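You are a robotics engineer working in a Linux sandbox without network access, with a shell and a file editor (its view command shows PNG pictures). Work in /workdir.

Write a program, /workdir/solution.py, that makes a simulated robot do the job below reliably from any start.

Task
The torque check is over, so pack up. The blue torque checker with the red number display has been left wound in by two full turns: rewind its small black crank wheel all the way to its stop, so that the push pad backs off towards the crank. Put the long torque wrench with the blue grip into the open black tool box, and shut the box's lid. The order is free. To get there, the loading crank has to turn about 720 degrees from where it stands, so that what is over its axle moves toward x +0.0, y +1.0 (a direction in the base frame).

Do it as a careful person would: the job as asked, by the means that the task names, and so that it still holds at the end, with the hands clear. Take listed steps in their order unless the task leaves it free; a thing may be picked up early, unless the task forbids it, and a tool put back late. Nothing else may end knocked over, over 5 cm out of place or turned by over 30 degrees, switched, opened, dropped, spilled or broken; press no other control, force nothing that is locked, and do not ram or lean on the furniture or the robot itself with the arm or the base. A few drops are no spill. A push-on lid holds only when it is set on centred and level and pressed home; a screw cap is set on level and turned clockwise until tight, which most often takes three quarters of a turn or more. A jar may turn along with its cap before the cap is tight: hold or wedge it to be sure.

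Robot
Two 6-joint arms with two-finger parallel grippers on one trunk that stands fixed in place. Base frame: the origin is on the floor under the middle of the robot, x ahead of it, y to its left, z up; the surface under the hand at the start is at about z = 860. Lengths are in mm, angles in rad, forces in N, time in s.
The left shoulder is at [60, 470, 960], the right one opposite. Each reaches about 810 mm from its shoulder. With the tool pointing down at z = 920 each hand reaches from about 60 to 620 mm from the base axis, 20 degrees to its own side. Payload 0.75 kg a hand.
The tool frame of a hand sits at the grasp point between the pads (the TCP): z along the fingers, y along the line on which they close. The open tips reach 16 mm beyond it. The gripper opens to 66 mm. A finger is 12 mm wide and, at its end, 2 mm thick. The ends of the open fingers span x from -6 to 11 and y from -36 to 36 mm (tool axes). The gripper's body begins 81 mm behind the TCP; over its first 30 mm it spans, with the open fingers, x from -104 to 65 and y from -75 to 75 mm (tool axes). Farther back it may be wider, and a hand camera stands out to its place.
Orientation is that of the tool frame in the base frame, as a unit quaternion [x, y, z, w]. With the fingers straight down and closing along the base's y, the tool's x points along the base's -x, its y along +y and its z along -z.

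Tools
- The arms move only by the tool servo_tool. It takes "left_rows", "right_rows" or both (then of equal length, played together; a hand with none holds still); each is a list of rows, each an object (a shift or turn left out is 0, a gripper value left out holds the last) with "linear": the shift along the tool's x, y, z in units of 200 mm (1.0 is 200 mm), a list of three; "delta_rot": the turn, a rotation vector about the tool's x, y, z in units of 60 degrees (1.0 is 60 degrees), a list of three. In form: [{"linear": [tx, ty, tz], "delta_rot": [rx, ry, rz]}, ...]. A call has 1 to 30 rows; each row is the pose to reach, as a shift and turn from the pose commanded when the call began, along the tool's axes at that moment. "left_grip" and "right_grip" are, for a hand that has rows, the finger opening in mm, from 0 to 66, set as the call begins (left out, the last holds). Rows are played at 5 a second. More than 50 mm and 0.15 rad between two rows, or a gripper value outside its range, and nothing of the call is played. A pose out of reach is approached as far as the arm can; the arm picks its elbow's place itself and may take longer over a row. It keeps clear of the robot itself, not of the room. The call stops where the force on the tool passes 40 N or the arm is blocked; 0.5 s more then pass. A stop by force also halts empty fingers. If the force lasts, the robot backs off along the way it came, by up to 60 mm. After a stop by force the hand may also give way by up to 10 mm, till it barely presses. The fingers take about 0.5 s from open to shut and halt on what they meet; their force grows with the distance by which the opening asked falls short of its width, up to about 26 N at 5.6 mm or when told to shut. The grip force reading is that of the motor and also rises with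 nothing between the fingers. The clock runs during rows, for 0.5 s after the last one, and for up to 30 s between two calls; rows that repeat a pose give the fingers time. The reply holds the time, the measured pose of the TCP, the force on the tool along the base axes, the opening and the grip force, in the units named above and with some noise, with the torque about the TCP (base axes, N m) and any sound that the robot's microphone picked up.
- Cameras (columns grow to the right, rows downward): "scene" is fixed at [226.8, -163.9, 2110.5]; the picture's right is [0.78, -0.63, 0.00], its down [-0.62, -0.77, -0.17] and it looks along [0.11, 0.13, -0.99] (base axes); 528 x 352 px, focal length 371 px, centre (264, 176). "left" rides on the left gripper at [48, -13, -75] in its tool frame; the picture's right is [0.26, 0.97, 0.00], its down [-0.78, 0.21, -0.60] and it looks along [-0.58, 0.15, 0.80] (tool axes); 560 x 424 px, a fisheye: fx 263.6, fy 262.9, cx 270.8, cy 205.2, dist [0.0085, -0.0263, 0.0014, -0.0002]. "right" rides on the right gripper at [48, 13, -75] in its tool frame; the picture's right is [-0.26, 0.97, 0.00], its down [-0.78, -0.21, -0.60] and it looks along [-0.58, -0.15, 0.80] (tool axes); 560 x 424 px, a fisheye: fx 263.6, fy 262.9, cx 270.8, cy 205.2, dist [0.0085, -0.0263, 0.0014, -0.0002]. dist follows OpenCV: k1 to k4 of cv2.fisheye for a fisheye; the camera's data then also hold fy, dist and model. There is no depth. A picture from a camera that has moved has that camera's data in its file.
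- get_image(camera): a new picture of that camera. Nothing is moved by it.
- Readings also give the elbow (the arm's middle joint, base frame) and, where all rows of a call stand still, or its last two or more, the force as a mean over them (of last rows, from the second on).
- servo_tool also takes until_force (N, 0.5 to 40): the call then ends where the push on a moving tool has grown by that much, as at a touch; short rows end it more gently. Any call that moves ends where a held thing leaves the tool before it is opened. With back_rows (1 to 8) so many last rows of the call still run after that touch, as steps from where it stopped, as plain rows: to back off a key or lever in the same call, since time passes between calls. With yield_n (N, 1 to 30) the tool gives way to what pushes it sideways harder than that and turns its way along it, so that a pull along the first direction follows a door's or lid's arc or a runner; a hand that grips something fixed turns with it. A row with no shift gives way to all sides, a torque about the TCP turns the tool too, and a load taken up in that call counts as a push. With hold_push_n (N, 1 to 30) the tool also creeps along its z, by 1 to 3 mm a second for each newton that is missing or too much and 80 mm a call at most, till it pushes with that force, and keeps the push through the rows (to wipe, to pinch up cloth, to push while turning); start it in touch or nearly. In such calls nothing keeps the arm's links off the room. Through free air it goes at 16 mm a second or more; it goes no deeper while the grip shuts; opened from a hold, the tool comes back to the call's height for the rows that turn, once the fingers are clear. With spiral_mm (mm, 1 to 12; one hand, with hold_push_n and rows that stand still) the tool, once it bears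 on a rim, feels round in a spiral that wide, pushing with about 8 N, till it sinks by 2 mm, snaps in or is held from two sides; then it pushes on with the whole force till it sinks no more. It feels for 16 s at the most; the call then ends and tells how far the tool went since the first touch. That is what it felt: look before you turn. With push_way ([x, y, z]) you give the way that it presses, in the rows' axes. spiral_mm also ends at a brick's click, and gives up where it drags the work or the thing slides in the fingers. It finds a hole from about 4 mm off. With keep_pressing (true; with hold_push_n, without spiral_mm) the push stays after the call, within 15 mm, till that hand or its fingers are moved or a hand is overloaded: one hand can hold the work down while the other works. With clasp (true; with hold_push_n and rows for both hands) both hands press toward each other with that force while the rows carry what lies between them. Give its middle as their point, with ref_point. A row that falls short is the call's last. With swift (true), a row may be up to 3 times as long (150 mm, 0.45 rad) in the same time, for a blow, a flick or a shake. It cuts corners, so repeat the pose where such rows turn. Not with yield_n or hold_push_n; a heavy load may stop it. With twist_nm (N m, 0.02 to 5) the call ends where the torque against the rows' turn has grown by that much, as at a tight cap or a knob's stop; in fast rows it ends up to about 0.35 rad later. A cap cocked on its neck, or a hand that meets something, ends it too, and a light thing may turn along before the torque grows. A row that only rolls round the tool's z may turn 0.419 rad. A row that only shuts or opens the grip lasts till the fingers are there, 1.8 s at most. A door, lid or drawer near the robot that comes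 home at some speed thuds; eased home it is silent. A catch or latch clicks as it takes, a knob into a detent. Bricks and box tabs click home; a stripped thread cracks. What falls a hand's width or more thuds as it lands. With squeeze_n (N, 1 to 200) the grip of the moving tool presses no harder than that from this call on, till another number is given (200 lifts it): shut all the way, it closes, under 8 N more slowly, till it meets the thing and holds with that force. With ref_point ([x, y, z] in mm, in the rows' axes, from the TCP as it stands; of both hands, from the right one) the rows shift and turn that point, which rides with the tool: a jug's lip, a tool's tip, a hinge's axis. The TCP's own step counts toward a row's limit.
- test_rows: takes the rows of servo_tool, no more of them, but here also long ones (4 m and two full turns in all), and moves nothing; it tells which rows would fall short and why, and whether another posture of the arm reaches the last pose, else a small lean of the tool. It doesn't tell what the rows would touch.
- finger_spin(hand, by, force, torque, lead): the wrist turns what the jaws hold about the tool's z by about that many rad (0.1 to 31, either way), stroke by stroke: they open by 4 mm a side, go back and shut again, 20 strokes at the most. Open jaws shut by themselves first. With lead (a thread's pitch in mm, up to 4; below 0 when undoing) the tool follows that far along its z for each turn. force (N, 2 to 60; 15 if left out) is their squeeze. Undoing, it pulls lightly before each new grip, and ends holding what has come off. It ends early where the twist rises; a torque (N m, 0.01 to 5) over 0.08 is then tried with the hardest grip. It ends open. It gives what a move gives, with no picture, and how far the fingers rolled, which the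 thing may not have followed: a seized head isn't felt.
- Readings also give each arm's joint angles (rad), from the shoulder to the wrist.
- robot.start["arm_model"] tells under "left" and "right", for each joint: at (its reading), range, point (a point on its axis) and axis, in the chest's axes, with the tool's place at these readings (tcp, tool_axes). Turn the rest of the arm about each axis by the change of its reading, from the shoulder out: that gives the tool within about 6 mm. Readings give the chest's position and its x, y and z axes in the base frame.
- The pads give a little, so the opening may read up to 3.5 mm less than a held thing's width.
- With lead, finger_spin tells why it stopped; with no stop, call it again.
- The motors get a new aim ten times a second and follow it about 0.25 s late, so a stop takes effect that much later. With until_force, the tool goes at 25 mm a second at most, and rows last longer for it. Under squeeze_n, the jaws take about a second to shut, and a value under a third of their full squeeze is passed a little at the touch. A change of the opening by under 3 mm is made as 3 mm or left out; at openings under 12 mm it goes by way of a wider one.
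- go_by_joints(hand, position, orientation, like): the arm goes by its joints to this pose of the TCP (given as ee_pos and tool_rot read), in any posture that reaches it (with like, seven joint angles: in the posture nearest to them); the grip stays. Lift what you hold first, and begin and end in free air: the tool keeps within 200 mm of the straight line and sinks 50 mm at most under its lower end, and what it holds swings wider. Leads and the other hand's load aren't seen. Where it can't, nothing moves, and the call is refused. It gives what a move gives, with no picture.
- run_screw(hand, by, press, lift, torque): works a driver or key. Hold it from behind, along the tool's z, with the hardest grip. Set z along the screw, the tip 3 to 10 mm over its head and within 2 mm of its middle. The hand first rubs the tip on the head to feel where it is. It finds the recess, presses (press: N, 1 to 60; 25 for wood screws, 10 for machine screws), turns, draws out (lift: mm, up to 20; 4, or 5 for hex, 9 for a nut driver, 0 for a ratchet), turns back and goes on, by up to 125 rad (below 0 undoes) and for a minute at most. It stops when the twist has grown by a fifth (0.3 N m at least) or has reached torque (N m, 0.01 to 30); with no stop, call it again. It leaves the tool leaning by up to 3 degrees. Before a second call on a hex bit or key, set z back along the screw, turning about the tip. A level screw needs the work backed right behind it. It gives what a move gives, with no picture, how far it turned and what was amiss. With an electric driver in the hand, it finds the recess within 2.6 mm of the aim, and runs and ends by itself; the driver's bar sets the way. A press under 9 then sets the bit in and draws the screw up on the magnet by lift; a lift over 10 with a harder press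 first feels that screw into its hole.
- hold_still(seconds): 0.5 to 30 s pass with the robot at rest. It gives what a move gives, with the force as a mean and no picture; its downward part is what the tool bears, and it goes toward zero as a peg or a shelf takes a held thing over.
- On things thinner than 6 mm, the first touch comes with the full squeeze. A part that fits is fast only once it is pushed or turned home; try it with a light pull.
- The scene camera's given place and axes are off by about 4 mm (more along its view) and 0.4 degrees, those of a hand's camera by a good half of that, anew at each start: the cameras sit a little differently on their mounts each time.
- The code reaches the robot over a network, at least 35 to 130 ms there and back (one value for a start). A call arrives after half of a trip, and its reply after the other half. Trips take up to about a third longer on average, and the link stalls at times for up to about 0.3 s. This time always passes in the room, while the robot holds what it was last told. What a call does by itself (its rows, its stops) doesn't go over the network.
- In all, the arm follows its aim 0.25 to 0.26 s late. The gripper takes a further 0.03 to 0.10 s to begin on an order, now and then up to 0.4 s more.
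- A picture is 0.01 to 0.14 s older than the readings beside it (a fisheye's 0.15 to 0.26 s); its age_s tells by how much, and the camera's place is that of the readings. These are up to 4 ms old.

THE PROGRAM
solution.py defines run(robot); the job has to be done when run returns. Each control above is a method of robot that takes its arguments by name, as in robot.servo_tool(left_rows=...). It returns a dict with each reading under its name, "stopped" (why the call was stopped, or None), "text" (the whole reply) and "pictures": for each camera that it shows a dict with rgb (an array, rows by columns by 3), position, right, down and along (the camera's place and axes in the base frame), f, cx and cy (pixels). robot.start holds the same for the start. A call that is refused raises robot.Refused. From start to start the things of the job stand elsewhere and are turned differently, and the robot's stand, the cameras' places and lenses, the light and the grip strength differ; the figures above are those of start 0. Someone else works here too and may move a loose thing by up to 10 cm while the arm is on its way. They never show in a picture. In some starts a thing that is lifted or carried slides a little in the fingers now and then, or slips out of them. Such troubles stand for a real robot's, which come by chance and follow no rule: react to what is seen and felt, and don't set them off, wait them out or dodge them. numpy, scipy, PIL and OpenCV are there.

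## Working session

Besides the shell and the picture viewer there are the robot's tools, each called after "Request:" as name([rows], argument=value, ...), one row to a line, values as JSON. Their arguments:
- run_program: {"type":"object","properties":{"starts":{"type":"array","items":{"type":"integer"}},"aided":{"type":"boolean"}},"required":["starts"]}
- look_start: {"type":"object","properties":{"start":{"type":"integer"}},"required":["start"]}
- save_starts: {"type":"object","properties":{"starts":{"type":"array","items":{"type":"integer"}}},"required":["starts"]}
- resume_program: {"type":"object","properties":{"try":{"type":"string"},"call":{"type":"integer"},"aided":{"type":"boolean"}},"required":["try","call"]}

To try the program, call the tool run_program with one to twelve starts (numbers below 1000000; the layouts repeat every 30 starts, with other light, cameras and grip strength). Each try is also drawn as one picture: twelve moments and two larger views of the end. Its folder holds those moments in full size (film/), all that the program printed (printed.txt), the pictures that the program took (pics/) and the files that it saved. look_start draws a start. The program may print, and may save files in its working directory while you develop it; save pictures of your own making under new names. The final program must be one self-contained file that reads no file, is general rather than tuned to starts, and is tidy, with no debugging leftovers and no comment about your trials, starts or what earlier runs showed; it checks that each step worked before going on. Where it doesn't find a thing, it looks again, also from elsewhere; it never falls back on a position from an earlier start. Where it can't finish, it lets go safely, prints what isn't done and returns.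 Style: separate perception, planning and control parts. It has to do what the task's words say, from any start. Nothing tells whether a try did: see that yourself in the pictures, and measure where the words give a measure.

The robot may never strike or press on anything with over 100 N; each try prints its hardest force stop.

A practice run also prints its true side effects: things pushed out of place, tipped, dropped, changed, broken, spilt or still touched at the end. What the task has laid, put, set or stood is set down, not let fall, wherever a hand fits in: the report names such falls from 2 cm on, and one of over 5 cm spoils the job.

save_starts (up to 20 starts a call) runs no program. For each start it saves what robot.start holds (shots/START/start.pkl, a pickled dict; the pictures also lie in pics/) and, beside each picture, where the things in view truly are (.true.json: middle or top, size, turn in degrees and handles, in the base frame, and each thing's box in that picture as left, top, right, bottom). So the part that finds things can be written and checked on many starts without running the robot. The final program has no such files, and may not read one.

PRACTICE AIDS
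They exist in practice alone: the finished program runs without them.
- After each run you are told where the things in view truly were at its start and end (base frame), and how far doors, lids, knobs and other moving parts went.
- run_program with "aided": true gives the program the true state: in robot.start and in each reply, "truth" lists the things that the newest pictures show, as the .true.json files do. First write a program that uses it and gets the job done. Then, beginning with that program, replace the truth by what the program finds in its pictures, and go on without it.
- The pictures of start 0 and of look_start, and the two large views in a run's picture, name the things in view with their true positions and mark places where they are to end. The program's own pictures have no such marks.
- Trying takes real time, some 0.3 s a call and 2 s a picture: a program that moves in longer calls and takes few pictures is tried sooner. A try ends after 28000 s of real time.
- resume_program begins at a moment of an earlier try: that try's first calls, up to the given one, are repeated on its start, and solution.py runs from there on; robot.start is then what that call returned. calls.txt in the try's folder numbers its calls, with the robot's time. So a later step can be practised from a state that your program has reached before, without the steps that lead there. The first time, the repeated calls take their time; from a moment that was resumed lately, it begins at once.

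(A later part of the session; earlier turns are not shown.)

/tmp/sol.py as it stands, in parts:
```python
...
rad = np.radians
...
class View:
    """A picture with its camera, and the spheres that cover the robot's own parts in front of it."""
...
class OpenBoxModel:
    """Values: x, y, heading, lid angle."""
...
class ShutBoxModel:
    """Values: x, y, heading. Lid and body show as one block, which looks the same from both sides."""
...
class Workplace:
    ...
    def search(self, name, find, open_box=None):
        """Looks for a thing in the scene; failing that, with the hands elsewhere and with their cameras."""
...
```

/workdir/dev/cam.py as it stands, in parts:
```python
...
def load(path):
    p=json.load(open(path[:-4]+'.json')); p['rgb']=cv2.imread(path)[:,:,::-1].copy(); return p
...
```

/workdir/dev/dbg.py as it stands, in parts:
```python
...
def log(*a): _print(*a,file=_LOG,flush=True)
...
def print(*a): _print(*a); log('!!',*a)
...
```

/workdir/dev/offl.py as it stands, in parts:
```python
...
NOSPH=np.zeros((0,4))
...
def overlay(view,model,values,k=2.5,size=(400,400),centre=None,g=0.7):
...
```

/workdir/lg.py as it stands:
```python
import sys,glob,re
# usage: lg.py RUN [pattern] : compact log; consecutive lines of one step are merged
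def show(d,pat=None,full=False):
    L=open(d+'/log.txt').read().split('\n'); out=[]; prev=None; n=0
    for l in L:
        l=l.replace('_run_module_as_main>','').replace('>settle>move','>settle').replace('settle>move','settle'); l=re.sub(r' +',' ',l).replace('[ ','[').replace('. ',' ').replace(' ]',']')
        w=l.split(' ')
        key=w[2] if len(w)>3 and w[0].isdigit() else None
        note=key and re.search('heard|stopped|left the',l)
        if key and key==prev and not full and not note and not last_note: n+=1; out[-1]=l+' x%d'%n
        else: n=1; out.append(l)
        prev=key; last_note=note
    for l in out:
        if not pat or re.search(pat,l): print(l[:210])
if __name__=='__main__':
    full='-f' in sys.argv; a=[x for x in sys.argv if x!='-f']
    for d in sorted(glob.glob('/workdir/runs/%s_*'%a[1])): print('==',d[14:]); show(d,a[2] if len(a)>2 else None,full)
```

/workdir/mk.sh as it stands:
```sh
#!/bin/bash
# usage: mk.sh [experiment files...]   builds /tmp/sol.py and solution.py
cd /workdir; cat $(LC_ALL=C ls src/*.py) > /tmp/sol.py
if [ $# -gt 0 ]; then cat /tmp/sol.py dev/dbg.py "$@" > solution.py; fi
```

Request:
run_program(starts=[30,31,32,33,34,40,41,42], aided=true)

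```text
start 30: the program ran to its end; ended at 463 s after 227 calls; force stops 0; side effects: none; picture: runs/032_start30/film.png
truly, at the start (base frame, mm): loading crank middle [458.0, 370.0, 919.0], turned to 720.0 degrees (shut 0.0, open 1080.0); torque wrench middle [414.0, -419.0, 873.0], turned 0.0 degrees; tool box middle [447.0, -216.0, 921.0], turned -18.0 degrees; tool box lid middle [502.0, -50.0, 1077.0], turned to 105.0 degrees (shut 0.0, open 105.0); tool battery middle [500.0, -559.0, 892.0], turned -90.0 degrees; torque checker push pad middle [574.0, 370.0, 919.0], slid to -0.0 (shut 0.0, open 26.0); red rag middle [403.0, -751.0, 861.0], its own corners [[274.0, -688.0, 861.0], [336.0, -875.0, 862.0], [525.0, -813.0, 861.0], [463.0, -626.0, 861.0]], 100% lying open
truly, at the end (base frame, mm): loading crank middle [458.0, 370.0, 919.0], turned to 0.0 degrees (shut 0.0, open 1080.0); tool box middle [447.0, -216.0, 922.0], turned -18.0 degrees; tool box lid middle [447.0, -217.0, 1027.0], turned to -0.0 degrees (shut 0.0, open 105.0); torque checker screw nut middle [519.0, 370.0, 919.0], slid to 0.0 (shut -1.0, open 37.0); tool battery middle [500.0, -559.0, 892.0], turned -90.0 degrees; torque checker push pad middle [550.0, 370.0, 919.0], slid to -0.0 (shut 0.0, open 26.0); red rag middle [403.0, -751.0, 861.0], its own corners [[274.0, -688.0, 861.0], [336.0, -875.0, 862.0], [525.0, -813.0, 861.0], [463.0, -626.0, 861.0]], 100% lying open
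truly, parts that move: loading crank turns from 0 (shut) to 1080 (open) degrees: 720 at the start, -0 to 720 on the way, 0 at the end; tool box lid turns from 0 (shut) to 105 (open) degrees: 105 at the start, -0 to 105 on the way, -0 at the end; torque checker push pad slides from 0 (shut) to 26 (open) mm: -0 at the start, -0 to -0 on the way, -0 at the end; thirty millimetre black bolt drawer slides from 0 (shut) to 126 (open) mm: 0 at the start, 0 to 0 on the way, 0 at the end; twelve millimetre black bolt drawer slides from 0 (shut) to 126 (open) mm: 0 at the start, 0 to 0 on the way, 0 at the end; thirty-five millimetre black bolt drawer slides from 0 (shut) to 126 (open) mm: 0 at the start, 0 to 0 on the way, 0 at the end; twelve millimetre brass bolt drawer slides from 0 (shut) to 126 (open) mm: 0 at the start, 0 to 0 on the way, 0 at the end; sixteen millimetre black bolt drawer slides from 0 (shut) to 126 (open) mm: 0 at the start, 0 to 0 on the way, 0 at the end
All done.

start 31: the program ran to its end; ended at 521 s after 248 calls; force stops 0; side effects: none; picture: runs/032_start31/film.png
truly, at the start (base frame, mm): loading crank middle [508.0, 420.0, 919.0], turned to 720.0 degrees (shut 0.0, open 1080.0); torque wrench middle [424.0, -356.0, 873.0], turned 167.0 degrees; tool box middle [421.0, -66.0, 921.0], turned -74.0 degrees; tool box lid middle [589.0, -18.0, 1077.0], turned to 105.0 degrees (shut 0.0, open 105.0); tool battery middle [550.0, -466.0, 892.0], turned -90.0 degrees; torque checker push pad middle [624.0, 420.0, 919.0], slid to -0.0 (shut 0.0, open 26.0); red rag middle [453.0, -701.0, 861.0], its own corners [[324.0, -638.0, 861.0], [386.0, -825.0, 862.0], [575.0, -763.0, 861.0], [513.0, -576.0, 861.0]], 100%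 lying open
truly, at the end (base frame, mm): loading crank middle [508.0, 420.0, 919.0], turned to 0.0 degrees (shut 0.0, open 1080.0); torque wrench middle [421.0, -71.0, 877.0], turned 106.0 degrees; tool box middle [421.0, -66.0, 922.0], turned -74.0 degrees; tool box lid middle [420.0, -66.0, 1027.0], turned to -0.0 degrees (shut 0.0, open 105.0); torque checker screw nut middle [569.0, 420.0, 919.0], slid to 0.0 (shut -1.0, open 37.0); tool battery middle [550.0, -466.0, 892.0], turned -90.0 degrees; torque checker push pad middle [600.0, 420.0, 919.0], slid to -0.0 (shut 0.0, open 26.0); red rag middle [453.0, -701.0, 861.0], its own corners [[324.0, -638.0, 861.0], [386.0, -825.0, 862.0], [575.0, -763.0, 861.0], [513.0, -576.0, 861.0]], 100% lying open
truly, parts that move: loading crank turns from 0 (shut) to 1080 (open) degrees: 720 at the start, -0 to 720 on the way, 0 at the end; tool box lid turns from 0 (shut) to 105 (open) degrees: 105 at the start, -0 to 105 on the way, -0 at the end; torque checker push pad slides from 0 (shut) to 26 (open) mm: -0 at the start, -0 to -0 on the way, -0 at the end; thirty millimetre black bolt drawer slides from 0 (shut) to 126 (open) mm: 0 at the start, 0 to 0 on the way, 0 at the end; twelve millimetre black bolt drawer slides from 0 (shut) to 126 (open) mm: 0 at the start, 0 to 0 on the way, 0 at the end; twelve millimetre brass bolt drawer slides from 0 (shut) to 126 (open) mm: 0 at the start, 0 to 0 on the way, 0 at the end; thirty-five millimetre black bolt drawer slides from 0 (shut) to 126 (open) mm: 0 at the start, 0 to 0 on the way, 0 at the end; sixteen millimetre black bolt drawer slides from 0 (shut) to 126 (open) mm: 0 at the start, 0 to 0 on the way, 0 at the end
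Trouble: the wrench is not where it was
All done.

start 32: the program ran to its end; ended at 464 s after 227 calls; force stops 0; side effects: none; picture: runs/032_start32/film.png
truly, at the start (base frame, mm): loading crank middle [508.0, 420.0, 919.0], turned to 720.0 degrees (shut 0.0, open 1080.0); torque wrench middle [420.0, -245.0, 871.0], turned 0.0 degrees; tool box middle [406.0, 97.0, 921.0], turned 85.0 degrees; tool box lid middle [232.0, 111.0, 1077.0], turned to 105.0 degrees (shut 0.0, open 105.0); tool battery middle [550.0, -347.0, 892.0], turned -90.0 degrees; torque checker push pad middle [624.0, 420.0, 919.0], slid to -0.0 (shut 0.0, open 26.0); red rag middle [453.0, -701.0, 861.0], its own corners [[324.0, -638.0, 861.0], [386.0, -825.0, 862.0], [575.0, -763.0, 861.0], [513.0, -576.0, 861.0]], 100% lying open
truly, at the end (base frame, mm): loading crank middle [508.0, 420.0, 919.0], turned to 0.0 degrees (shut 0.0, open 1080.0); tool box middle [406.0, 97.0, 922.0], turned 85.0 degrees; tool box lid middle [407.0, 97.0, 1027.0], turned to -0.0 degrees (shut 0.0, open 105.0); torque checker screw nut middle [569.0, 420.0, 919.0], slid to 0.0 (shut -1.0, open 37.0); torque checker push pad middle [600.0, 420.0, 919.0], slid to -0.0 (shut 0.0, open 26.0); tool battery middle [550.0, -347.0, 892.0], turned -90.0 degrees; red rag middle [453.0, -701.0, 861.0], its own corners [[324.0, -638.0, 861.0], [386.0, -825.0, 862.0], [575.0, -763.0, 861.0], [513.0, -576.0, 861.0]], 100% lying open
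truly, parts that move: loading crank turns from 0 (shut) to 1080 (open) degrees: 720 at the start, -0 to 720 on the way, 0 at the end; tool box lid turns from 0 (shut) to 105 (open) degrees: 105 at the start, -0 to 105 on the way, -0 at the end; torque checker push pad slides from 0 (shut) to 26 (open) mm: -0 at the start, -0 to -0 on the way, -0 at the end; battery charger power switch turns from 0 (shut) to 90 (open) degrees: 0 at the start, 0 to 0 on the way, 0 at the end; thirty millimetre black bolt drawer slides from 0 (shut) to 126 (open) mm: 0 at the start, 0 to 0 on the way, 0 at the end; twelve millimetre brass bolt drawer slides from 0 (shut) to 126 (open) mm: 0 at the start, 0 to 0 on the way, 0 at the end; twelve millimetre black bolt drawer slides from 0 (shut) to 126 (open) mm: 0 at the start, 0 to 0 on the way, 0 at the end; sixteen millimetre brass bolt drawer slides from 0 (shut) to 126 (open) mm: 0 at the start, 0 to 0 on the way, 0 at the end
Trouble: the wrench is not where it was
All done.

start 33: the program ran to its end; ended at 471 s after 241 calls; force stops 0; side effects: none; picture: runs/032_start33/film.png
truly, at the start (base frame, mm): loading crank middle [458.0, 470.0, 919.0], turned to 720.0 degrees (shut 0.0, open 1080.0); torque wrench middle [400.0, -204.0, 873.0], turned 177.0 degrees; tool box middle [329.0, 70.0, 921.0], turned -90.0 degrees; tool box lid middle [504.0, 70.0, 1077.0], turned to 105.0 degrees (shut 0.0, open 105.0); tool battery middle [464.0, -350.0, 892.0], turned -90.0 degrees; red rag middle [403.0, -651.0, 861.0], its own corners [[274.0, -588.0, 861.0], [336.0, -775.0, 862.0], [525.0, -713.0, 861.0], [463.0, -526.0, 861.0]], 100% lying open; torque checker push pad middle [574.0, 470.0, 919.0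], slid to -0.0 (shut 0.0, open 26.0)
truly, at the end (base frame, mm): loading crank middle [458.0, 470.0, 919.0], turned to 0.0 degrees (shut 0.0, open 1080.0); torque wrench middle [321.0, 58.0, 877.0], turned 89.0 degrees; tool box middle [329.0, 70.0, 922.0], turned -90.0 degrees; tool box lid middle [328.0, 70.0, 1027.0], turned to -0.0 degrees (shut 0.0, open 105.0); torque checker screw nut middle [519.0, 470.0, 919.0], slid to 0.0 (shut -1.0, open 37.0); tool battery middle [464.0, -350.0, 892.0], turned -90.0 degrees; torque checker push pad middle [550.0, 470.0, 919.0], slid to -0.0 (shut 0.0, open 26.0); red rag middle [403.0, -651.0, 861.0], its own corners [[274.0, -588.0, 861.0], [336.0, -775.0, 862.0], [525.0, -713.0, 861.0], [463.0, -526.0, 861.0]], 100% lying open
truly, parts that move: loading crank turns from 0 (shut) to 1080 (open) degrees: 720 at the start, -0 to 720 on the way, 0 at the end; tool box lid turns from 0 (shut) to 105 (open) degrees: 105 at the start, -0 to 105 on the way, -0 at the end; torque checker push pad slides from 0 (shut) to 26 (open) mm: -0 at the start, -0 to -0 on the way, -0 at the end; battery charger power switch turns from 0 (shut) to 90 (open) degrees: 0 at the start, 0 to 0 on the way, 0 at the end; thirty millimetre black bolt drawer slides from 0 (shut) to 126 (open) mm: 0 at the start, 0 to 0 on the way, 0 at the end; twelve millimetre black bolt drawer slides from 0 (shut) to 126 (open) mm: 0 at the start, 0 to 0 on the way, 0 at the end; twelve millimetre brass bolt drawer slides from 0 (shut) to 126 (open) mm: 0 at the start, 0 to 0 on the way, 0 at the end; thirty millimetre stainless bolt drawer slides from 0 (shut) to 126 (open) mm: 0 at the start, 0 to 0 on the way, 0 at the end
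All done.

start 34: the program ran to its end; ended at 445 s after 224 calls; force stops 0; side effects: none; picture: runs/032_start34/film.png
truly, at the start (base frame, mm): loading crank middle [558.0, 270.0, 919.0], turned to 720.0 degrees (shut 0.0, open 1080.0); torque wrench middle [472.0, -353.0, 873.0], turned 179.0 degrees; tool box middle [440.0, 9.0, 921.0], turned 91.0 degrees; tool box lid middle [265.0, 6.0, 1077.0], turned to 105.0 degrees (shut 0.0, open 105.0); tool battery middle [600.0, -476.0, 892.0], turned -90.0 degrees
truly, at the end (base frame, mm): loading crank middle [558.0, 270.0, 919.0], turned to 0.0 degrees (shut 0.0, open 1080.0); tool box middle [440.0, 9.0, 922.0], turned 91.0 degrees; tool box lid middle [441.0, 9.0, 1027.0], turned to -0.0 degrees (shut 0.0, open 105.0); tool battery middle [600.0, -476.0, 892.0], turned -90.0 degrees
truly, parts that move: loading crank turns from 0 (shut) to 1080 (open) degrees: 720 at the start, -0 to 738.1 on the way, 0 at the end; tool box lid turns from 0 (shut) to 105 (open) degrees: 105 at the start, -0 to 105 on the way, -0 at the end; battery charger power switch turns from 0 (shut) to 90 (open) degrees: 0 at the start, 0 to 0 on the way, 0 at the end; torque checker push pad slides from 0 (shut) to 26 (open) mm: -0 at the start, -0 to -0 on the way, -0 at the end; torque checker screw nut slides from -1 (shut) to 37 (open) mm: 8.2 at the start, -0 to 8.2 on the way, 0 at the end
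All done.

start 40: the program ran to its end; ended at 542 s after 250 calls; force stops 0; side effects: none; picture: runs/032_start40/film.png
truly, at the start (base frame, mm): loading crank middle [558.0, 370.0, 919.0], turned to 720.0 degrees (shut 0.0, open 1080.0); torque wrench middle [546.0, -415.0, 873.0], turned -175.0 degrees; tool box middle [470.0, -84.0, 921.0], turned 79.0 degrees; tool box lid middle [299.0, -50.0, 1077.0], turned to 105.0 degrees (shut 0.0, open 105.0); tool battery middle [600.0, -493.0, 892.0], turned -90.0 degrees
truly, at the end (base frame, mm): loading crank middle [558.0, 370.0, 919.0], turned to 0.0 degrees (shut 0.0, open 1080.0); tool box middle [470.0, -84.0, 922.0], turned 79.0 degrees; tool box lid middle [471.0, -84.0, 1027.0], turned to -0.0 degrees (shut 0.0, open 105.0); tool battery middle [600.0, -493.0, 892.0], turned -90.0 degrees; torque checker screw nut middle [619.0, 370.0, 919.0], slid to 0.0 (shut -1.0, open 37.0); torque checker push pad middle [650.0, 370.0, 919.0], slid to -0.0 (shut 0.0, open 26.0)
truly, parts that move: loading crank turns from 0 (shut) to 1080 (open) degrees: 720 at the start, 0 to 720 on the way, 0 at the end; tool box lid turns from 0 (shut) to 105 (open) degrees: 105 at the start, -0 to 105 on the way, -0 at the end; thirty millimetre black bolt drawer slides from 0 (shut) to 126 (open) mm: 0 at the start, 0 to 0 on the way, 0 at the end; twelve millimetre black bolt drawer slides from 0 (shut) to 126 (open) mm: 0 at the start, 0 to 0 on the way, 0 at the end; thirty-five millimetre black bolt drawer slides from 0 (shut) to 126 (open) mm: 0 at the start, 0 to 0 on the way, 0 at the end; twelve millimetre brass bolt drawer slides from 0 (shut) to 126 (open) mm: 0 at the start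, 0 to 0 on the way, 0 at the end; sixteen millimetre black bolt drawer slides from 0 (shut) to 126 (open) mm: 0 at the start, 0 to 0 on the way, 0 at the end; sixteen millimetre brass bolt drawer slides from 0 (shut) to 126 (open) mm: 0 at the start, 0 to 0 on the way, 0 at the end
Trouble: the wrench is not where it was
All done.

start 41: the program ran to its end; ended at 630 s after 271 calls; force stops 0; side effects: none; picture: runs/032_start41/film.png
truly, at the start (base frame, mm): loading crank middle [458.0, 420.0, 919.0], turned to 720.0 degrees (shut 0.0, open 1080.0); torque wrench middle [399.0, -293.0, 873.0], turned 100.0 degrees; tool box middle [319.0, 112.0, 921.0], turned 89.0 degrees; tool box lid middle [144.0, 114.0, 1077.0], turned to 105.0 degrees (shut 0.0, open 105.0); torque checker push pad middle [574.0, 420.0, 919.0], slid to -0.0 (shut 0.0, open 26.0); tool battery middle [500.0, -308.0, 892.0], turned -90.0 degrees; red rag middle [403.0, -701.0, 861.0], its own corners [[274.0, -638.0, 861.0], [336.0, -825.0, 862.0], [525.0, -763.0, 861.0], [463.0, -576.0, 861.0]], 100% lying open
truly, at the end (base frame, mm): loading crank middle [458.0, 420.0, 919.0], turned to -0.0 degrees (shut 0.0, open 1080.0); tool box middle [319.0, 112.0, 922.0], turned 89.0 degrees; tool box lid middle [320.0, 112.0, 1027.0], turned to -0.0 degrees (shut 0.0, open 105.0); torque checker screw nut middle [518.0, 420.0, 919.0], slid to -0.0 (shut -1.0, open 37.0); torque checker push pad middle [550.0, 420.0, 919.0], slid to -0.0 (shut 0.0, open 26.0); tool battery middle [500.0, -308.0, 892.0], turned -90.0 degrees; red rag middle [403.0, -701.0, 861.0], its own corners [[274.0, -638.0, 861.0], [336.0, -825.0, 862.0], [525.0, -763.0, 861.0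], [463.0, -576.0, 861.0]], 100% lying open
truly, parts that move: loading crank turns from 0 (shut) to 1080 (open) degrees: 720 at the start, -0 to 720 on the way, -0 at the end; tool box lid turns from 0 (shut) to 105 (open) degrees: 105 at the start, -0 to 105 on the way, -0 at the end; torque checker push pad slides from 0 (shut) to 26 (open) mm: -0 at the start, -0 to -0 on the way, -0 at the end; battery charger power switch turns from 0 (shut) to 90 (open) degrees: 0 at the start, 0 to 0 on the way, 0 at the end; thirty millimetre black bolt drawer slides from 0 (shut) to 126 (open) mm: 0 at the start, 0 to 0 on the way, 0 at the end; twelve millimetre black bolt drawer slides from 0 (shut) to 126 (open) mm: 0 at the start, 0 to 0 on the way, 0 at the end; twelve millimetre brass bolt drawer slides from 0 (shut) to 126 (open) mm: 0 at the start, 0 to 0 on the way, 0 at the end; thirty millimetre stainless bolt drawer slides from 0 (shut) to 126 (open) mm: 0 at the start, 0 to 0 on the way, 0 at the end
Not done: the lid of the box is not shut and latched

start 42: the program ran to its end; ended at 520 s after 236 calls; force stops 0; side effects: none; picture: runs/032_start42/film.png
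truly, at the start (base frame, mm): loading crank middle [558.0, 420.0, 919.0], turned to 720.0 degrees (shut 0.0, open 1080.0); torque wrench middle [423.0, -383.0, 873.0], turned -94.0 degrees; tool box middle [414.0, 20.0, 921.0], turned -90.0 degrees; tool box lid middle [589.0, 20.0, 1077.0], turned to 105.0 degrees (shut 0.0, open 105.0); tool battery middle [549.0, -400.0, 892.0], turned -90.0 degrees; red rag middle [503.0, -701.0, 861.0], its own corners [[374.0, -638.0, 861.0], [436.0, -825.0, 862.0], [625.0, -763.0, 861.0], [563.0, -576.0, 861.0]], 100% lying open; torque checker push pad middle [674.0, 420.0, 919.0], slid to -0.0 (shut 0.0, open 26.0)
truly, at the end (base frame, mm): loading crank middle [558.0, 420.0, 919.0], turned to 0.0 degrees (shut 0.0, open 1080.0); tool box middle [414.0, 20.0, 922.0], turned -90.0 degrees; tool box lid middle [413.0, 20.0, 1027.0], turned to -0.0 degrees (shut 0.0, open 105.0); tool battery middle [549.0, -400.0, 892.0], turned -90.0 degrees; torque checker screw nut middle [619.0, 420.0, 919.0], slid to 0.0 (shut -1.0, open 37.0); red rag middle [503.0, -701.0, 861.0], its own corners [[374.0, -638.0, 861.0], [436.0, -825.0, 862.0], [625.0, -763.0, 861.0], [563.0, -576.0, 861.0]], 100% lying open; torque checker push pad middle [650.0, 420.0, 919.0], slid to -0.0 (shut 0.0, open 26.0)
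truly, parts that move: loading crank turns from 0 (shut) to 1080 (open) degrees: 720 at the start, -0 to 720 on the way, 0 at the end; tool box lid turns from 0 (shut) to 105 (open) degrees: 105 at the start, -0 to 105 on the way, -0 at the end; torque checker push pad slides from 0 (shut) to 26 (open) mm: -0 at the start, -0 to -0 on the way, -0 at the end; battery charger power switch turns from 0 (shut) to 90 (open) degrees: 0 at the start, 0 to 0 on the way, 0 at the end; torque checker screw nut slides from -1 (shut) to 37 (open) mm: 9.5 at the start, -0 to 9.5 on the way, 0 at the end
All done.
```

```bash
cd /workdir; python - <<'E'
import lg
lg.show('runs/032_start41','tip|press|heard|!!|find_box')
E
python lg.py 032 'set_down>grip|!!|stopped|heard' | cut -c1-220 | head -70
```

```text
 # find_box [322.8 120.9 860] 89.2 lid 106 w126 q0.58 w82 q0.39 
 # find_box [322.8 120.8 860] 89.2 lid 106 w126 q0.59 w82 q0.38 
 # find_box [322.9 120.6 860] 89.1 lid 106 w126 q0.58 w82 q0.38 
 # find_box [322.8 120.7 860] 89.2 lid 106 w120 q0.57 w82 q0.33 
 # find_box [322.7 120.7 860] 89.1 lid 106 w126 q0.58 w82 q0.33 
 # find_box [322.8 120.9 860] 89.2 lid 106 w126 q0.58 w82 q0.33 
 # plan_tipping 16 left [[65.0, 124.0, 1113.0], [273.0, 122.0, 1147.0]] z[0.3 -0 -1]
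148 l tip>reach_for>grip 4 [300.9 470.3 1157.5] o0.0 F [1 -1 0] e1.39 W[324, 116, 877] -92/0 p0 B[319, 112] 89 L105.0
 # find_box [322.8 120.6 860] 89.2 lid 106 w126 q0.58 w82 q0.35 
171 l tip 26 [272.4 119.9 1144.3] o0.0 F [-8 14 -10] e0.94 W[324, 116, 877] -92/0 p0 B[319, 112] 89 L-0.0 heard: click
 # find_box [322.7 120.3 860] 89.1 lid 2 w88 q0.42 w71 q0.49 
 # find_box [325.5 143.2 860] 89.3 lid 65 w88 q0.41 w82 q0.40 
 # plan_tipping 25 left [[203.0, 145.0, 1173.0], [279.0, 144.0, 1148.0]] z[-0 0 -1.]
189 l tip>reach_for>grip 4 [295.1 469.8 1159.9] o0.0 F [8 -1 4] e1.40 W[324, 116, 877] -92/0 p0 B[319, 112] 89 L-0.0
 # find_box [325.6 144.8 860] 89.0 lid 65 w88 q0.40 w79 q0.42 
205 l tip 14 [278.7 141.6 1146.1] o0.0 F [-11 15 -12] e0.84 W[324, 116, 877] -92/0 p0 B[319, 112] 89 L-0.0
 # find_box [322.7 120.7 860] 89.2 lid 2 w83 q0.42 w68 q0.49 
 # find_box [325.5 143.7 860] 89.3 lid 65 w88 q0.42 w82 q0.40 
 # plan_tipping 25 left [[203.0, 145.0, 1173.0], [279.0, 144.0, 1148.0]] z[0 0 -1.]
221 l tip>reach_for>grip 4 [298 469.8 1158.9] o0.0 F [7 -1 6] e1.40 W[324, 116, 877] -92/0 p0 B[319, 112] 89 L-0.0
 # find_box [325.6 144.5 860] 89.1 lid 65 w88 q0.42 w79 q0.43 
236 l tip 14 [278.5 142.1 1146.1] o0.0 F [-10 15 -12] e0.85 W[324, 116, 877] -92/0 p0 B[319, 112] 89 L-0.0
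 # find_box [322.7 120.5 860] 89.2 lid 2 w84 q0.40 w68 q0.49 
 # find_box [325.5 143 860] 89.2 lid 66 w88 q0.41 w82 q0.40 
 # plan_tipping 25 left [[202.0, 145.0, 1173.0], [279.0, 144.0, 1148.0]] z[0 0 -1.]
250 l tip>reach_for>grip 4 [298.2 469.7 1159.1] o0.0 F [8 -1 5] e1.40 W[324, 116, 877] -92/0 p0 B[319, 112] 89 L-0.0
 # find_box [325.6 144.5 860] 89.2 lid 65 w88 q0.42 w79 q0.43 
265 l tip 14 [278.7 141.5 1145.8] o0.0 F [-12 15 -13] e0.85 W[324, 116, 877] -92/0 p0 B[319, 112] 89 L-0.0
 # find_box [322.7 120.5 860] 89.2 lid 2 w83 q0.41 w68 q0.48 
 # find_box [325.7 143.2 860] 89.3 lid 65 w88 q0.42 w82 q0.40 
 # plan_tipping 25 left [[202.0, 145.0, 1173.0], [279.0, 144.0, 1148.0]] z[0 -0 -1.]
280 l tip>reach_for>grip 4 [297.7 470 1159.7] o0.0 F [7 0 4] e1.40 W[324, 116, 877] -92/0 p0 B[319, 112] 89 L-0.0
 # find_box [325.6 144.3 860] 89.2 lid 65 w88 q0.42 w79 q0.42 
296 l tip 15 [278.2 142.3 1145.6] o0.0 F [-11 15 -13] e0.85 W[324, 116, 877] -92/0 p0 B[319, 112] 89 L-0.0
 # find_box [322.7 120.7 860] 89.3 lid 2 w83 q0.41 w68 q0.49 
 # find_box [325.5 143.2 860] 89.4 lid 65 w88 q0.42 w82 q0.40 
 # plan_tipping 25 left [[202.0, 145.0, 1173.0], [279.0, 144.0, 1148.0]] z[-0 0 -1.]
310 l tip>reach_for>grip 4 [297.3 469.8 1159.9] o0.0 F [8 0 7] e1.40 W[324, 116, 877] -92/0 p0 B[319, 112] 89 L-0.0
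 # find_box [325.6 144.4 860] 89.2 lid 65 w88 q0.42 w79 q0.43 
325 l tip 13 [278.7 141.5 1146] o0.0 F [-12 15 -13] e0.84 W[324, 116, 877] -92/0 p0 B[319, 112] 89 L-0.0
 # find_box [325.7 144.2 860] 89.2 lid 65 w83 q0.42 w68 q0.49 
 # find_box [325.7 144.6 860] 89.1 lid 65 w88 q0.41 w82 q0.40 
 # plan_tipping 25 left [[204.0, 147.0, 1173.0], [279.0, 145.0, 1148.0]] z[0 0 -1.]
343 l tip>reach_for>grip 4 [297.3 469.4 1159.3] o0.0 F [8 0 6] e1.40 W[324, 116, 877] -92/0 p0 B[319, 112] 89 L-0.0
 # find_box [325.5 144.4 860] 89.3 lid 65 w88 q0.42 w79 q0.43 
358 l tip 13 [279.7 141.9 1146.4] o0.0 F [-2 4 -1] e0.84 W[324, 116, 877] -92/0 p0 B[319, 112] 89 L-0.0
 # find_box [322.7 120.8 860] 89.2 lid 2 w83 q0.41 w68 q0.48 
 # find_box [325.7 143.7 860] 89.2 lid 65 w88 q0.42 w82 q0.40 
 # find_box [325.5 144.5 860] 89.1 lid 65 w88 q0.40 w82 q0.40 
 # find_box [325.8 144.8 860] 89.2 lid 65 w88 q0.40 w82 q0.40 
!! Not done: the lid of the box is not shut and latched
== 032_start30
102 r lay_in_box>set_down>grip 4 [460.2 -214.5 889.5] o30.1 F [-5 -2 -4] e1.34 W[447, -217, 877] -19/0 p0 B[447, -216] -18 L105.0
175 r press 1 [417.5 -276.4 1055.5] o0.0 F [2 1 9] e1.20 W[447, -217, 877] -19/0 p0 B[447, -216] -18 L-0.0 heard: click
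!! All done.
== 032_start31
!! Trouble: the wrench is not where it was
153 r lay_in_box>set_down>grip 4 [423.2 -73.1 889.1] o30.4 F [10 9 0] e1.07 W[421, -71, 877] 106/0 p0 B[421, -66] -74 L105.0
233 r press>move 8 [364.8 -138.6 1058.8] o0.0 F [8 11 8] e0.91 W[421, -71, 877] 106/0 p0 B[421, -66] -74 L-0.0 heard: click
!! All done.
== 032_start32
!! Trouble: the wrench is not where it was
130 r lay_in_box>set_down>grip 4 [403.4 96.9 890.1] o30.1 F [-5 -5 -2] e0.82 W[404, 93, 877] 86/0 p0 B[406, 97] 85 L105.0
187 l tip 28 [347.9 92.6 1141.7] o0.0 F [-10 16 -11] e0.85 W[403, 93, 877] 86/0 p0 B[406, 97] 85 L-0.0 heard: click
!! All done.
== 032_start33
136 r lay_in_box>set_down>grip 4 [322.9 61.7 886.2] o30.1 F [1 1 -2] e0.82 W[321, 58, 877] 89/0 p0 B[329, 70] -90 L105.0
!! All done.
== 032_start34
123 r lay_in_box>set_down>grip 4 [438.8 -9.2 886.7] o30.2 F [-8 -6 -3] e0.96 W[432, -1, 877] -90/0 p0 B[440, 9] 91 L105.0
180 r tip 27 [377.4 -4.2 1138] o0.0 F [-9 -20 -10] e0.80 W[432, -1, 877] -90/0 p0 B[440, 9] 91 L-0.0 heard: click
!! All done.
== 032_start40
!! Trouble: the wrench is not where it was
146 r lay_in_box>set_down>grip 4 [458.5 -84.3 885.6] o29.4 F [-6 -5 -2] e1.07 W[457, -76, 877] -104/0 p0 B[470, -84] 79 L105.0
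235 r press 1 [508.8 -223.9 1056.2] o0.0 F [0 2 9] e1.04 W[457, -76, 877] -104/0 p0 B[470, -84] 79 L-0.0 heard: click
!! All done.
== 032_start41
112 r lay_in_box>set_down>grip 4 [326 108.2 884.2] o30.4 F [-2 -1 -3] e0.89 W[324, 116, 877] -92/0 p0 B[319, 112] 89 L105.0
171 l tip 26 [272.4 119.9 1144.3] o0.0 F [-8 14 -10] e0.94 W[324, 116, 877] -92/0 p0 B[319, 112] 89 L-0.0 heard: click
!! Not done: the lid of the box is not shut and latched
== 032_start42
111 r lay_in_box>set_down>grip 4 [420.8 14 882.1] o30.4 F [-2 -3 -2] e1.03 W[415, 25, 877] -86/0 p0 B[414, 20] -90 L105.0
205 l press 1 [344.9 144.8 1054.4] o0.0 F [10 -12 13] e1.06 W[415, 25, 877] -86/0 p0 B[414, 20] -90 L-0.0 heard: click
!! All done.
```

```bash
cd /workdir; python - <<'E'
import lg
lg.show('runs/032_start33','tip|press|heard|!!')
E
grep -n -i "click\|heard" runs/032_start33/log.txt | cut -c1-300; ls runs/032_start41/pics | head -50; cat dev/offl.py; cat dev/scenes.py; cat dev/t_reg.py
```

```text
 # plan_tipping 8 left [[563.0, 251.0, 1102.0], [382.0, 251.0, 1144.0]] z[-0.2 -1 -0]
172 l tip>reach_for>grip 4 [300.7 469.5 1158.1] o0.0 F [2 2 4] e1.39 W[321, 58, 877] 89/0 p0 B[329, 70] -90 L105.0
194 l tip 37 [381.6 252.2 1141.9] o0.0 F [14 1 0] e1.69 W[321, 58, 877] 89/0 p0 B[329, 70] -90 L-0.0
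!! All done.
000_left.json
000_left.png
000_right.json
000_right.png
000_scene.json
000_scene.png
001_scene.json
001_scene.png
005_scene.json
005_scene.png
008_scene.json
008_scene.png
009_right.json
009_right.png
069_right.json
069_right.png
073_scene.json
073_scene.png
097_scene.json
097_scene.png
098_scene.json
098_scene.png
104_scene.json
104_scene.png
106_scene.json
106_scene.png
108_scene.json
108_scene.png
113_scene.json
113_scene.png
115_scene.json
115_scene.png
117_scene.json
117_scene.png
122_scene.json
122_scene.png
124_scene.json
124_scene.png
126_scene.json
126_scene.png
131_scene.json
131_scene.png
133_scene.json
133_scene.png
135_scene.json
135_scene.png
140_scene.json
140_scene.png
142_scene.json
142_scene.png
import sys,pickle,json,time; sys.path.insert(0,'/tmp'); sys.path.insert(0,'/workdir/dev')
import numpy as np
from sol import *
from cam import truth_of
np.set_printoptions(precision=2,suppress=True,linewidth=220)
def things(th):
    lid=th['tool box lid']; c=np.array(th['tool box']['centre'])
    box=Box(flat_pose(c[0],c[1],BENCH,rad(th['tool box']['yaw'])),rad(lid['now']))
    w=th['torque wrench']; wr=Wrench(flat_pose(*w['centre'],rad(w['yaw'])))
    ch=Checker(frame(th['loading crank']['pivot']))
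    return box,wr,ch
def start(s): return pickle.load(open(f'/workdir/shots/{s}/start.pkl','rb'))
def kins_of(st):
    kins={s:Kinematics(st['arm_model'][s],np.array(st['chest position'])) for s in('left','right')}
    q={s:kins[s].joints(frame(st[s+'_ee_pos'],Rotation.from_quat(st[s+'_tool_rot']).as_matrix())) for s in kins}
    return kins,q
other={'left':'right','right':'left'}
import cv2
from cam import load,gamma
sys.path.insert(0,'/workdir'); from mont import mont
NOSPH=np.zeros((0,4))
def robot_spheres(st):
    kins,q=kins_of(st)
    return np.vstack([np.column_stack(arm_spheres(kins[s],q[s],hand_spheres(66,True))) for s in kins])
def overlay(view,model,values,k=2.5,size=(400,400),centre=None,g=0.7):
    poses=model.poses(np.array(values,float)); solids=model.solids(np.array(values,float)); inv=np.linalg.inv(view.pose)
    pts=[]
    for pose,o in zip(poses,model.outlines):
        o=view.unhidden(pose,o,solids)
        if not len(o): continue
        c,w=view.agreement(pose[None],o,1.2)
        p=carry(inv@pose,o['at']); R=(inv@pose)[:3,:3]; n=unit(np.cross(o['along']@R.T,p)); n*=np.where((n*(o['out']@R.T)).sum(1)<0,-1,1)[:,None]
        u=np.stack(view.pixels(p+n*o['radius'][:,None]),-1); m=w[0]>0
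        pts+=list(zip(u[m],c[0][m]))
    if centre is None: a=np.array([p[0] for p in pts]); centre=(a.min(0)+a.max(0))/2
    M=np.array([[k,0,size[0]/2-centre[0]*k],[0,k,size[1]/2-centre[1]*k]])
    im=gamma(cv2.warpAffine(np.ascontiguousarray(view.picture['rgb'][:,:,::-1]),M,size,flags=cv2.INTER_CUBIC),g)
    for u,c in pts:
        v=M@[u[0],u[1],1]; cv2.circle(im,(int(v[0]*16),int(v[1]*16)),24,(0,255,0) if c>0.3 else (0,255,255) if c>0 else (0,0,255),-1,cv2.LINE_AA,4)
    return im
def wrist_view(path,side,opening):
    p=load(path); cam=frame(p['position'],np.column_stack([p[k] for k in('right','down','along')]))
    sg=-1 if side=='left' else 1
    inT=frame((48,13*sg,-75),Rotation.from_matrix(np.column_stack([(-0.26*sg,0.97,0),(-0.78,-0.21*sg,-0.60),(-0.58,-0.15*sg,0.80)])).as_matrix())
    tool=cam@np.linalg.inv(inT); f=finger_spheres(opening)
    return View(p,np.column_stack([carry(tool,f[:,:3]),f[:,3]])),tool
from offl import *
import os
def scene(s):
    f='/workdir/shots/%d/seen.pkl'%s
    st=start(s); kins,q=kins_of(st)
    if not os.path.exists(f):
        v=View(st['pictures']['scene'],robot_spheres(st)); box=find_box(v); ch=find_checker(v,box.solids()); w=find_wrench(v,box,ch.solids()); cl=find_clutter(v,solids_of(box,ch,w))
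        pickle.dump((box.pose,ch.pose,w.pose,cl),open(f,'wb'))
    b,c,w,cl=pickle.load(open(f,'rb'))
    return kins,q,Box(b,rad(105)),Checker(c),Wrench(w),cl
def obst(kins,q,ch,cl,*things): return {sd:BENCH_SOLIDS+ch.surroundings()+cl+solids_of(*things)+arm_solids(kins[other[sd]],q[other[sd]]) for sd in kins}
def gap(pts,solids):
    return min(np.linalg.norm(np.maximum(np.abs((pts-p[:3,3])@p[:3,:3])-h,0),axis=1).min() for p,h in solids)
def shoved(w,box,ch,cl,rng):
    while True:
        a=rng.uniform(0,2*np.pi); w2=Wrench(shifted(w.pose,rng.uniform(50,100)*np.array([np.cos(a),np.sin(a),0])))
        pts=carry(w2.pose,np.outer(np.linspace(-155,155,30),X))
        if gap(pts,cl+solids_of(box,ch))>23 and not box.holds(pts).any() and pts[:,0].min()>ch.pose[0,3]-260 and pts[:,0].max()<ch.pose[0,3]+250: return w2
# regression of find_wrench on scene pictures taken in runs with the wrench at rest
from scenes import *
import glob,re,importlib
def cases(pat):
    for d in sorted(glob.glob('/workdir/runs/'+pat)):
        if not os.path.exists(d+'/log.txt'): continue
        times=[float(l.split()[1]) for l in open(d+'/calls.txt') if 'get_image' in l]
        pics=[f for f in sorted(glob.glob(d+'/pics/*.png')) if not os.path.basename(f).startswith('000')]
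        if len(pics)!=len(times): print('skip',d,len(pics),len(times)); continue
        L=[]
        for l in open(d+'/log.txt'):
            m=re.match(r'(\d+) (\w) (\S+).* W\[(-?\d+), (-?\d+), (\d+)\] (-?\d+)/(\d+) .*L(\S+)',l)
            if m: L.append((float(m[1]),m[3],np.array(m.groups()[3:],float)))
        last=None
        for f,t in zip(pics,times):
            b=[x for x in L if x[0]<=t+0.6]
            if f.endswith('scene.png') and b and 'go_home' in b[-1][1] and b[-1][2][5]>60:
                w=b[-1][2]
                if last is None or np.abs(w-last).max()>3: last=w; yield f,w
if __name__=='__main__':
    mods=[importlib.import_module(m) for m in sys.argv[2:]]
    for f,w in cases(sys.argv[1]):
        out=[]
        for M in mods:
            v=M.View(load(f),NOSPH); t=time.time(); box=M.find_box(v); t1=time.time()
            fits=[]; bf=M.best_fit
            M.best_fit=lambda *a:(fits.append(bf(*a)),fits[-1])[1]
            r=M.find_wrench(v,box,[]); M.best_fit=bf
            out.append('%s q%s %.1f %.1fs'%('None' if r is None else '%s %.0f'%((r.pose[:2,3]-w[:2]).round(),np.degrees(wrap(heading(r.pose)-rad(w[3])))),np.round([x.quality for x in fits],2),t1-t,time.time()-t1))
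        print(f[14:-10],w[2],*out,sep=' | ',flush=True)
```

```bash
cd /workdir; cat > dev/t_41.py <<'E'
from scenes import *
v=View(load('/workdir/runs/032_start41/pics/108_scene.png'),NOSPH)
a=overlay(v,OpenBoxModel(),(325.5,143.2,rad(89.3),rad(65)),k=3,size=(520,520))
b=overlay(v,ShutBoxModel(),(322.7,120.3,rad(89.1)),k=3,size=(520,520))
cv2.imwrite('/workdir/v/a.png',np.hstack([a,b]))
E
./mk.sh; cd dev; python t_41.py; grep -n "scene" ../runs/032_start41/calls.txt | head -12
```

```text
(no output)
```

View /workdir/v/a.png

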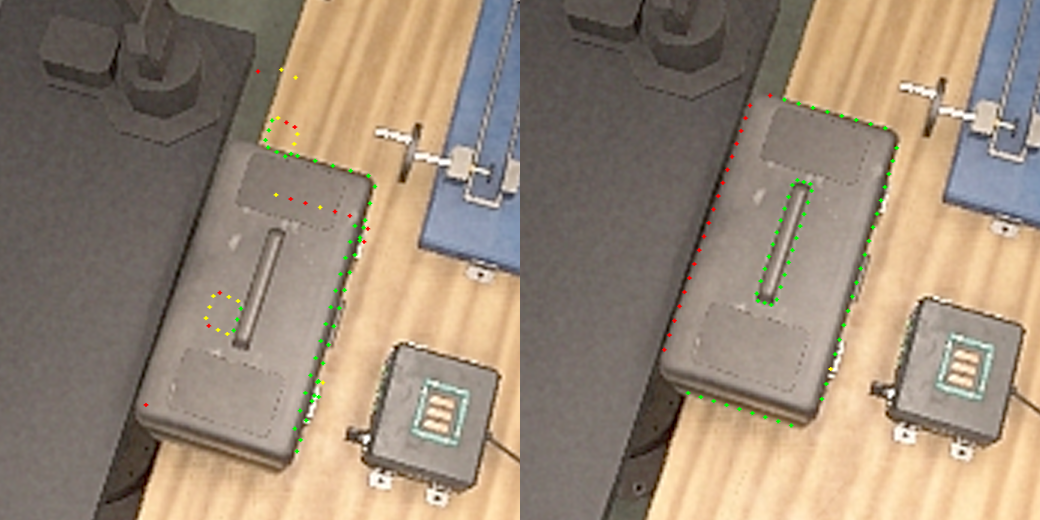

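```bash
cd /workdir; cat > dev/t_boxq.py <<'E'
import glob,re,collections,numpy as np
rows=[]
for d in sorted(glob.glob('/workdir/runs/0*')):
    try: L=open(d+'/log.txt').read().split('\n')
    except: continue
    lid=105.0
    for l in L:
        m=re.search(r' L(-?[\d.]+)',l)
        if m and l[:1].isdigit(): lid=float(m[1])
        m=re.search(r'# find_box (None|.*lid (\d+)) +w(\d+) q([-\d.]+) +w(\d+) q([-\d.]+)',l)
        if m: rows.append((d[14:],lid,m[2],int(m[3]),float(m[4]),int(m[5]),float(m[6])))
by=collections.defaultdict(list)
for r in rows: by[(r[0],'open' if r[1]>30 else 'shut')].append(r)
for k,v in by.items():
    if k[0]<'019': continue
    a=np.array([r[3:] for r in v]); ratio=a[:,3]/np.maximum(a[:,1],.01)
    print(k,len(v),'lids',sorted(set(round(r[1]) for r in v)),'seen',sorted(set(str(r[2]) for r in v)),'qo %.2f-%.2f qs %.2f-%.2f ratio %.2f-%.2f wo %d-%d'%(a[:,1].min(),a[:,1].max(),a[:,3].min(),a[:,3].max(),ratio.min(),ratio.max(),a[:,0].min(),a[:,0].max()))
E
python dev/t_boxq.py | sort -k2,2 | cut -c1-200
```

```text
('019_start37', 'open') 5 lids [105] seen ['105', '106'] qo 0.68-0.69 qs 0.25-0.28 ratio 0.36-0.41 wo 104-104
('019_start40', 'open') 5 lids [105] seen ['105'] qo 0.61-0.61 qs 0.20-0.22 ratio 0.33-0.36 wo 140-140
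('019_start44', 'open') 5 lids [105] seen ['105'] qo 0.64-0.64 qs 0.35-0.38 ratio 0.55-0.59 wo 122-122
('019_start49', 'open') 5 lids [105] seen ['104', '105'] qo 0.72-0.72 qs 0.35-0.36 ratio 0.49-0.50 wo 122-122
('020_start39', 'open') 20 lids [105] seen ['105'] qo 0.55-0.59 qs 0.17-0.27 ratio 0.29-0.46 wo 126-128
('020_start45', 'open') 10 lids [105] seen ['106'] qo 0.66-0.68 qs 0.22-0.27 ratio 0.32-0.40 wo 109-124
('020_start47', 'open') 7 lids [105] seen ['105'] qo 0.58-0.61 qs 0.23-0.33 ratio 0.38-0.54 wo 141-151
('020_start5', 'open') 15 lids [105] seen ['106'] qo 0.56-0.58 qs 0.23-0.27 ratio 0.40-0.47 wo 143-153
('020_start6', 'open') 38 lids [105] seen ['104', '105'] qo 0.54-0.57 qs 0.30-0.34 ratio 0.54-0.61 wo 94-103
('020_start7', 'open') 7 lids [105] seen ['105', '106'] qo 0.64-0.65 qs 0.21-0.25 ratio 0.33-0.38 wo 103-122
('023_start6', 'open') 2 lids [105] seen ['104', '105'] qo 0.54-0.55 qs 0.33-0.34 ratio 0.61-0.62 wo 94-103
('024_start6', 'open') 2 lids [105] seen ['105'] qo 0.55-0.55 qs 0.31-0.32 ratio 0.56-0.58 wo 94-103
('026_start6', 'open') 2 lids [105] seen ['105'] qo 0.54-0.55 qs 0.30-0.32 ratio 0.56-0.58 wo 94-103
('027_start5', 'open') 1 lids [105] seen ['106'] qo 0.57-0.57 qs 0.24-0.24 ratio 0.42-0.42 wo 153-153
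('028_start5', 'open') 2 lids [105] seen ['106'] qo 0.55-0.57 qs 0.17-0.26 ratio 0.30-0.47 wo 143-153
('031_start15', 'open') 10 lids [105] seen ['105'] qo 0.52-0.55 qs 0.19-0.31 ratio 0.35-0.56 wo 124-126
('031_start18', 'open') 7 lids [105] seen ['105'] qo 0.59-0.61 qs 0.37-0.38 ratio 0.61-0.63 wo 142-151
('031_start5', 'open') 7 lids [105] seen ['106'] qo 0.56-0.58 qs 0.23-0.31 ratio 0.40-0.54 wo 144-153
('031_start6', 'open') 9 lids [105] seen ['104', '105'] qo 0.55-0.57 qs 0.31-0.33 ratio 0.56-0.60 wo 94-103
('031_start8', 'open') 7 lids [105] seen ['105'] qo 0.51-0.56 qs 0.25-0.30 ratio 0.45-0.54 wo 134-140
('031_start9', 'open') 10 lids [105] seen ['105'] qo 0.58-0.62 qs 0.25-0.41 ratio 0.43-0.66 wo 124-128
('032_start30', 'open') 7 lids [105] seen ['104'] qo 0.52-0.57 qs 0.22-0.31 ratio 0.39-0.60 wo 110-126
('032_start31', 'open') 10 lids [105] seen ['105'] qo 0.60-0.65 qs 0.25-0.37 ratio 0.38-0.60 wo 131-153
('032_start32', 'open') 9 lids [105] seen ['105'] qo 0.57-0.60 qs 0.20-0.35 ratio 0.33-0.58 wo 142-151
('032_start33', 'open') 7 lids [105] seen ['106'] qo 0.56-0.61 qs 0.29-0.36 ratio 0.48-0.62 wo 142-153
('032_start34', 'open') 7 lids [105] seen ['105'] qo 0.50-0.54 qs 0.28-0.35 ratio 0.52-0.70 wo 154-166
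('032_start40', 'open') 9 lids [105] seen ['105'] qo 0.59-0.61 qs 0.21-0.32 ratio 0.34-0.54 wo 133-140
('032_start41', 'open') 7 lids [105] seen ['106'] qo 0.57-0.59 qs 0.33-0.39 ratio 0.57-0.67 wo 120-126
('032_start42', 'open') 7 lids [105] seen ['105'] qo 0.69-0.72 qs 0.26-0.29 ratio 0.36-0.42 wo 107-122
('020_start39', 'shut') 6 lids [0, 2] seen ['2'] qo 0.24-0.29 qs 0.45-0.51 ratio 1.72-2.04 wo 83-93
('020_start45', 'shut') 4 lids [0] seen ['2'] qo 0.22-0.27 qs 0.52-0.54 ratio 1.96-2.36 wo 93-96
('020_start47', 'shut') 6 lids [0, 2] seen ['2', 'None'] qo 0.26-0.32 qs 0.35-0.47 ratio 1.09-1.77 wo 90-123
('020_start7', 'shut') 4 lids [0] seen ['2'] qo 0.20-0.21 qs 0.48-0.48 ratio 2.29-2.40 wo 131-133
('031_start15', 'shut') 6 lids [0, 2] seen ['2'] qo 0.32-0.35 qs 0.47-0.53 ratio 1.34-1.59 wo 73-93
('031_start18', 'shut') 6 lids [0, 2] seen ['2'] qo 0.25-0.30 qs 0.46-0.50 ratio 1.57-2.00 wo 86-111
('031_start5', 'shut') 6 lids [0, 2, 14] seen ['2', 'None'] qo 0.31-0.35 qs 0.34-0.44 ratio 1.10-1.29 wo 86-107
('031_start6', 'shut') 6 lids [0, 2] seen ['2', 'None'] qo 0.21-0.30 qs 0.27-0.42 ratio 1.04-1.95 wo 54-108
('031_start8', 'shut') 6 lids [0, 2] seen ['2'] qo 0.24-0.30 qs 0.49-0.51 ratio 1.70-2.08 wo 99-131
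('031_start9', 'shut') 6 lids [0, 2] seen ['2'] qo 0.24-0.33 qs 0.52-0.56 ratio 1.67-2.25 wo 80-129
('032_start30', 'shut') 6 lids [0, 2] seen ['2'] qo 0.23-0.30 qs 0.47-0.55 ratio 1.57-2.35 wo 73-127
('032_start31', 'shut') 6 lids [0, 2] seen ['2'] qo 0.23-0.30 qs 0.53-0.56 ratio 1.77-2.43 wo 95-153
('032_start32', 'shut') 4 lids [0] seen ['2'] qo 0.30-0.33 qs 0.45-0.48 ratio 1.41-1.50 wo 109-111
('032_start33', 'shut') 4 lids [0] seen ['2'] qo 0.25-0.26 qs 0.54-0.54 ratio 2.08-2.16 wo 149-149
('032_start34', 'shut') 4 lids [0] seen ['2'] qo 0.27-0.29 qs 0.39-0.40 ratio 1.34-1.48 wo 111-144
('032_start40', 'shut') 6 lids [0, 2] seen ['2'] qo 0.23-0.31 qs 0.52-0.56 ratio 1.77-2.26 wo 98-136
('032_start41', 'shut') 22 lids [0] seen ['2', '65', '66'] qo 0.40-0.42 qs 0.40-0.49 ratio 0.95-1.22 wo 83-88
('032_start42', 'shut') 6 lids [0, 2] seen ['2'] qo 0.20-0.33 qs 0.39-0.51 ratio 1.36-2.50 wo 89-122
```

```bash
cd /workdir; grep -h -o " L[0-9.]*" runs/0*/log.txt | sort | uniq -c | sort -k2,2 | awk '{printf "%s:%s ",$2,$1}'; echo; grep -l " L[6-9][0-9]\.[0-9]" runs/0*/log.txt; ls dev; cat dev/t_x.py | head -40
```

```text
L:224 L0:1 L1.6:6 L1.7:7 L1.8:5 L1.9:16 L105.0:6641 L12:1 L14.5:1 L17.9:1 L2.0:30 L2.1:27 L2.2:106 L2.3:92 L2.4:20 L9:1 
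cam.py
dbg.py
kin.py
lib0.py
mk_carry.py
none.py
offl.py
scenes.py
t_41.py
t_a.py
t_b.py
t_bend.py
t_box.py
t_boxq.py
t_c.py
t_cal.py
t_cal2.py
t_cal3.py
t_cal4.py
t_chk.py
t_col.py
t_crank.py
t_d.py
t_dbg.py
t_find.py
t_held.py
t_held2.py
t_held3.py
t_in.py
t_in2.py
t_lag.py
t_look.py
t_look2.py
t_pl5.py
t_plan.py
t_probe.py
t_rand.py
t_reg.py
t_wr.py
t_x.py
t_x2.py
t_zoom.py
x_back.py
x_bal.py
x_crank.py
x_fr.py
x_fr2.py
x_hold.py
x_in.py
x_lay.py
x_lid.py
x_rim.py
x_views.py
from scenes import *
import pickle
kins,q,box,ch,w,cl=scene(5); kin=kins['right']; so=obst(kins,q,ch,[],box,ch)['right']
f=open('/workdir/runs/020_start5/lags.pkl','rb'); R=[]
try:
    while 1: R.append(pickle.load(f))
except EOFError: pass
r=[r for r in R if 'lift' in r[1]][0]; q0=r[6]; print(q0,r[9][:3,3])
z=unit([-0.71,0,-0.71]); x=np.array([0.7,0,-0.7]); x=unit(x-z*(x@z)); grasp=frame(3*X-z*(TIP-12),np.column_stack([x,np.cross(z,x),z])); ih=np.linalg.inv(grasp)
rat,path=plan_placing(kin,box,ih,so,q0); hand=np.vstack([hand_spheres(15.4,True),wrench_spheres(ih)])
ends=np.array([q0,kin.joints(path[0])]); print(rat,ends,kin.slack(ends))
for k,s in enumerate(so): 
    c=clearance(kin,ends,hand,[s])
    if c.min()<35: print(k,s[0][:3,3],s[1],c)
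t=time.time()
try: print(len(plan_route(kin,*ends,hand,so)))
except Trouble as e: print(e)
print(time.time()-t)
rng=np.random.default_rng(1)
for k in range(14):
    b2=replace(box,pose=box.pose@flat_pose(*rng.normal(0,2,2),0,rng.normal(0,0.005)),lid=rad(105+rng.normal(0,1))); c2=Checker(ch.pose@flat_pose(*rng.normal(0,2,2),0,rng.normal(0,0.01)))
    so=obst(kins,q,c2,[],b2,c2)['right']; q1=q0+rng.normal(0,0.004,6)
    rat,path=plan_placing(kin,b2,ih,so,q1); ends=np.array([q1,kin.joints(path[0])]); t=time.time()
    try: n=len(plan_route(kin,*ends,hand,so))
    except Trouble as e: n=None
    print(k,'%.0f'%rat,ends[1].round(2),clearance(kin,ends,hand,so).round(),n,'%.1f'%(time.time()-t))
```

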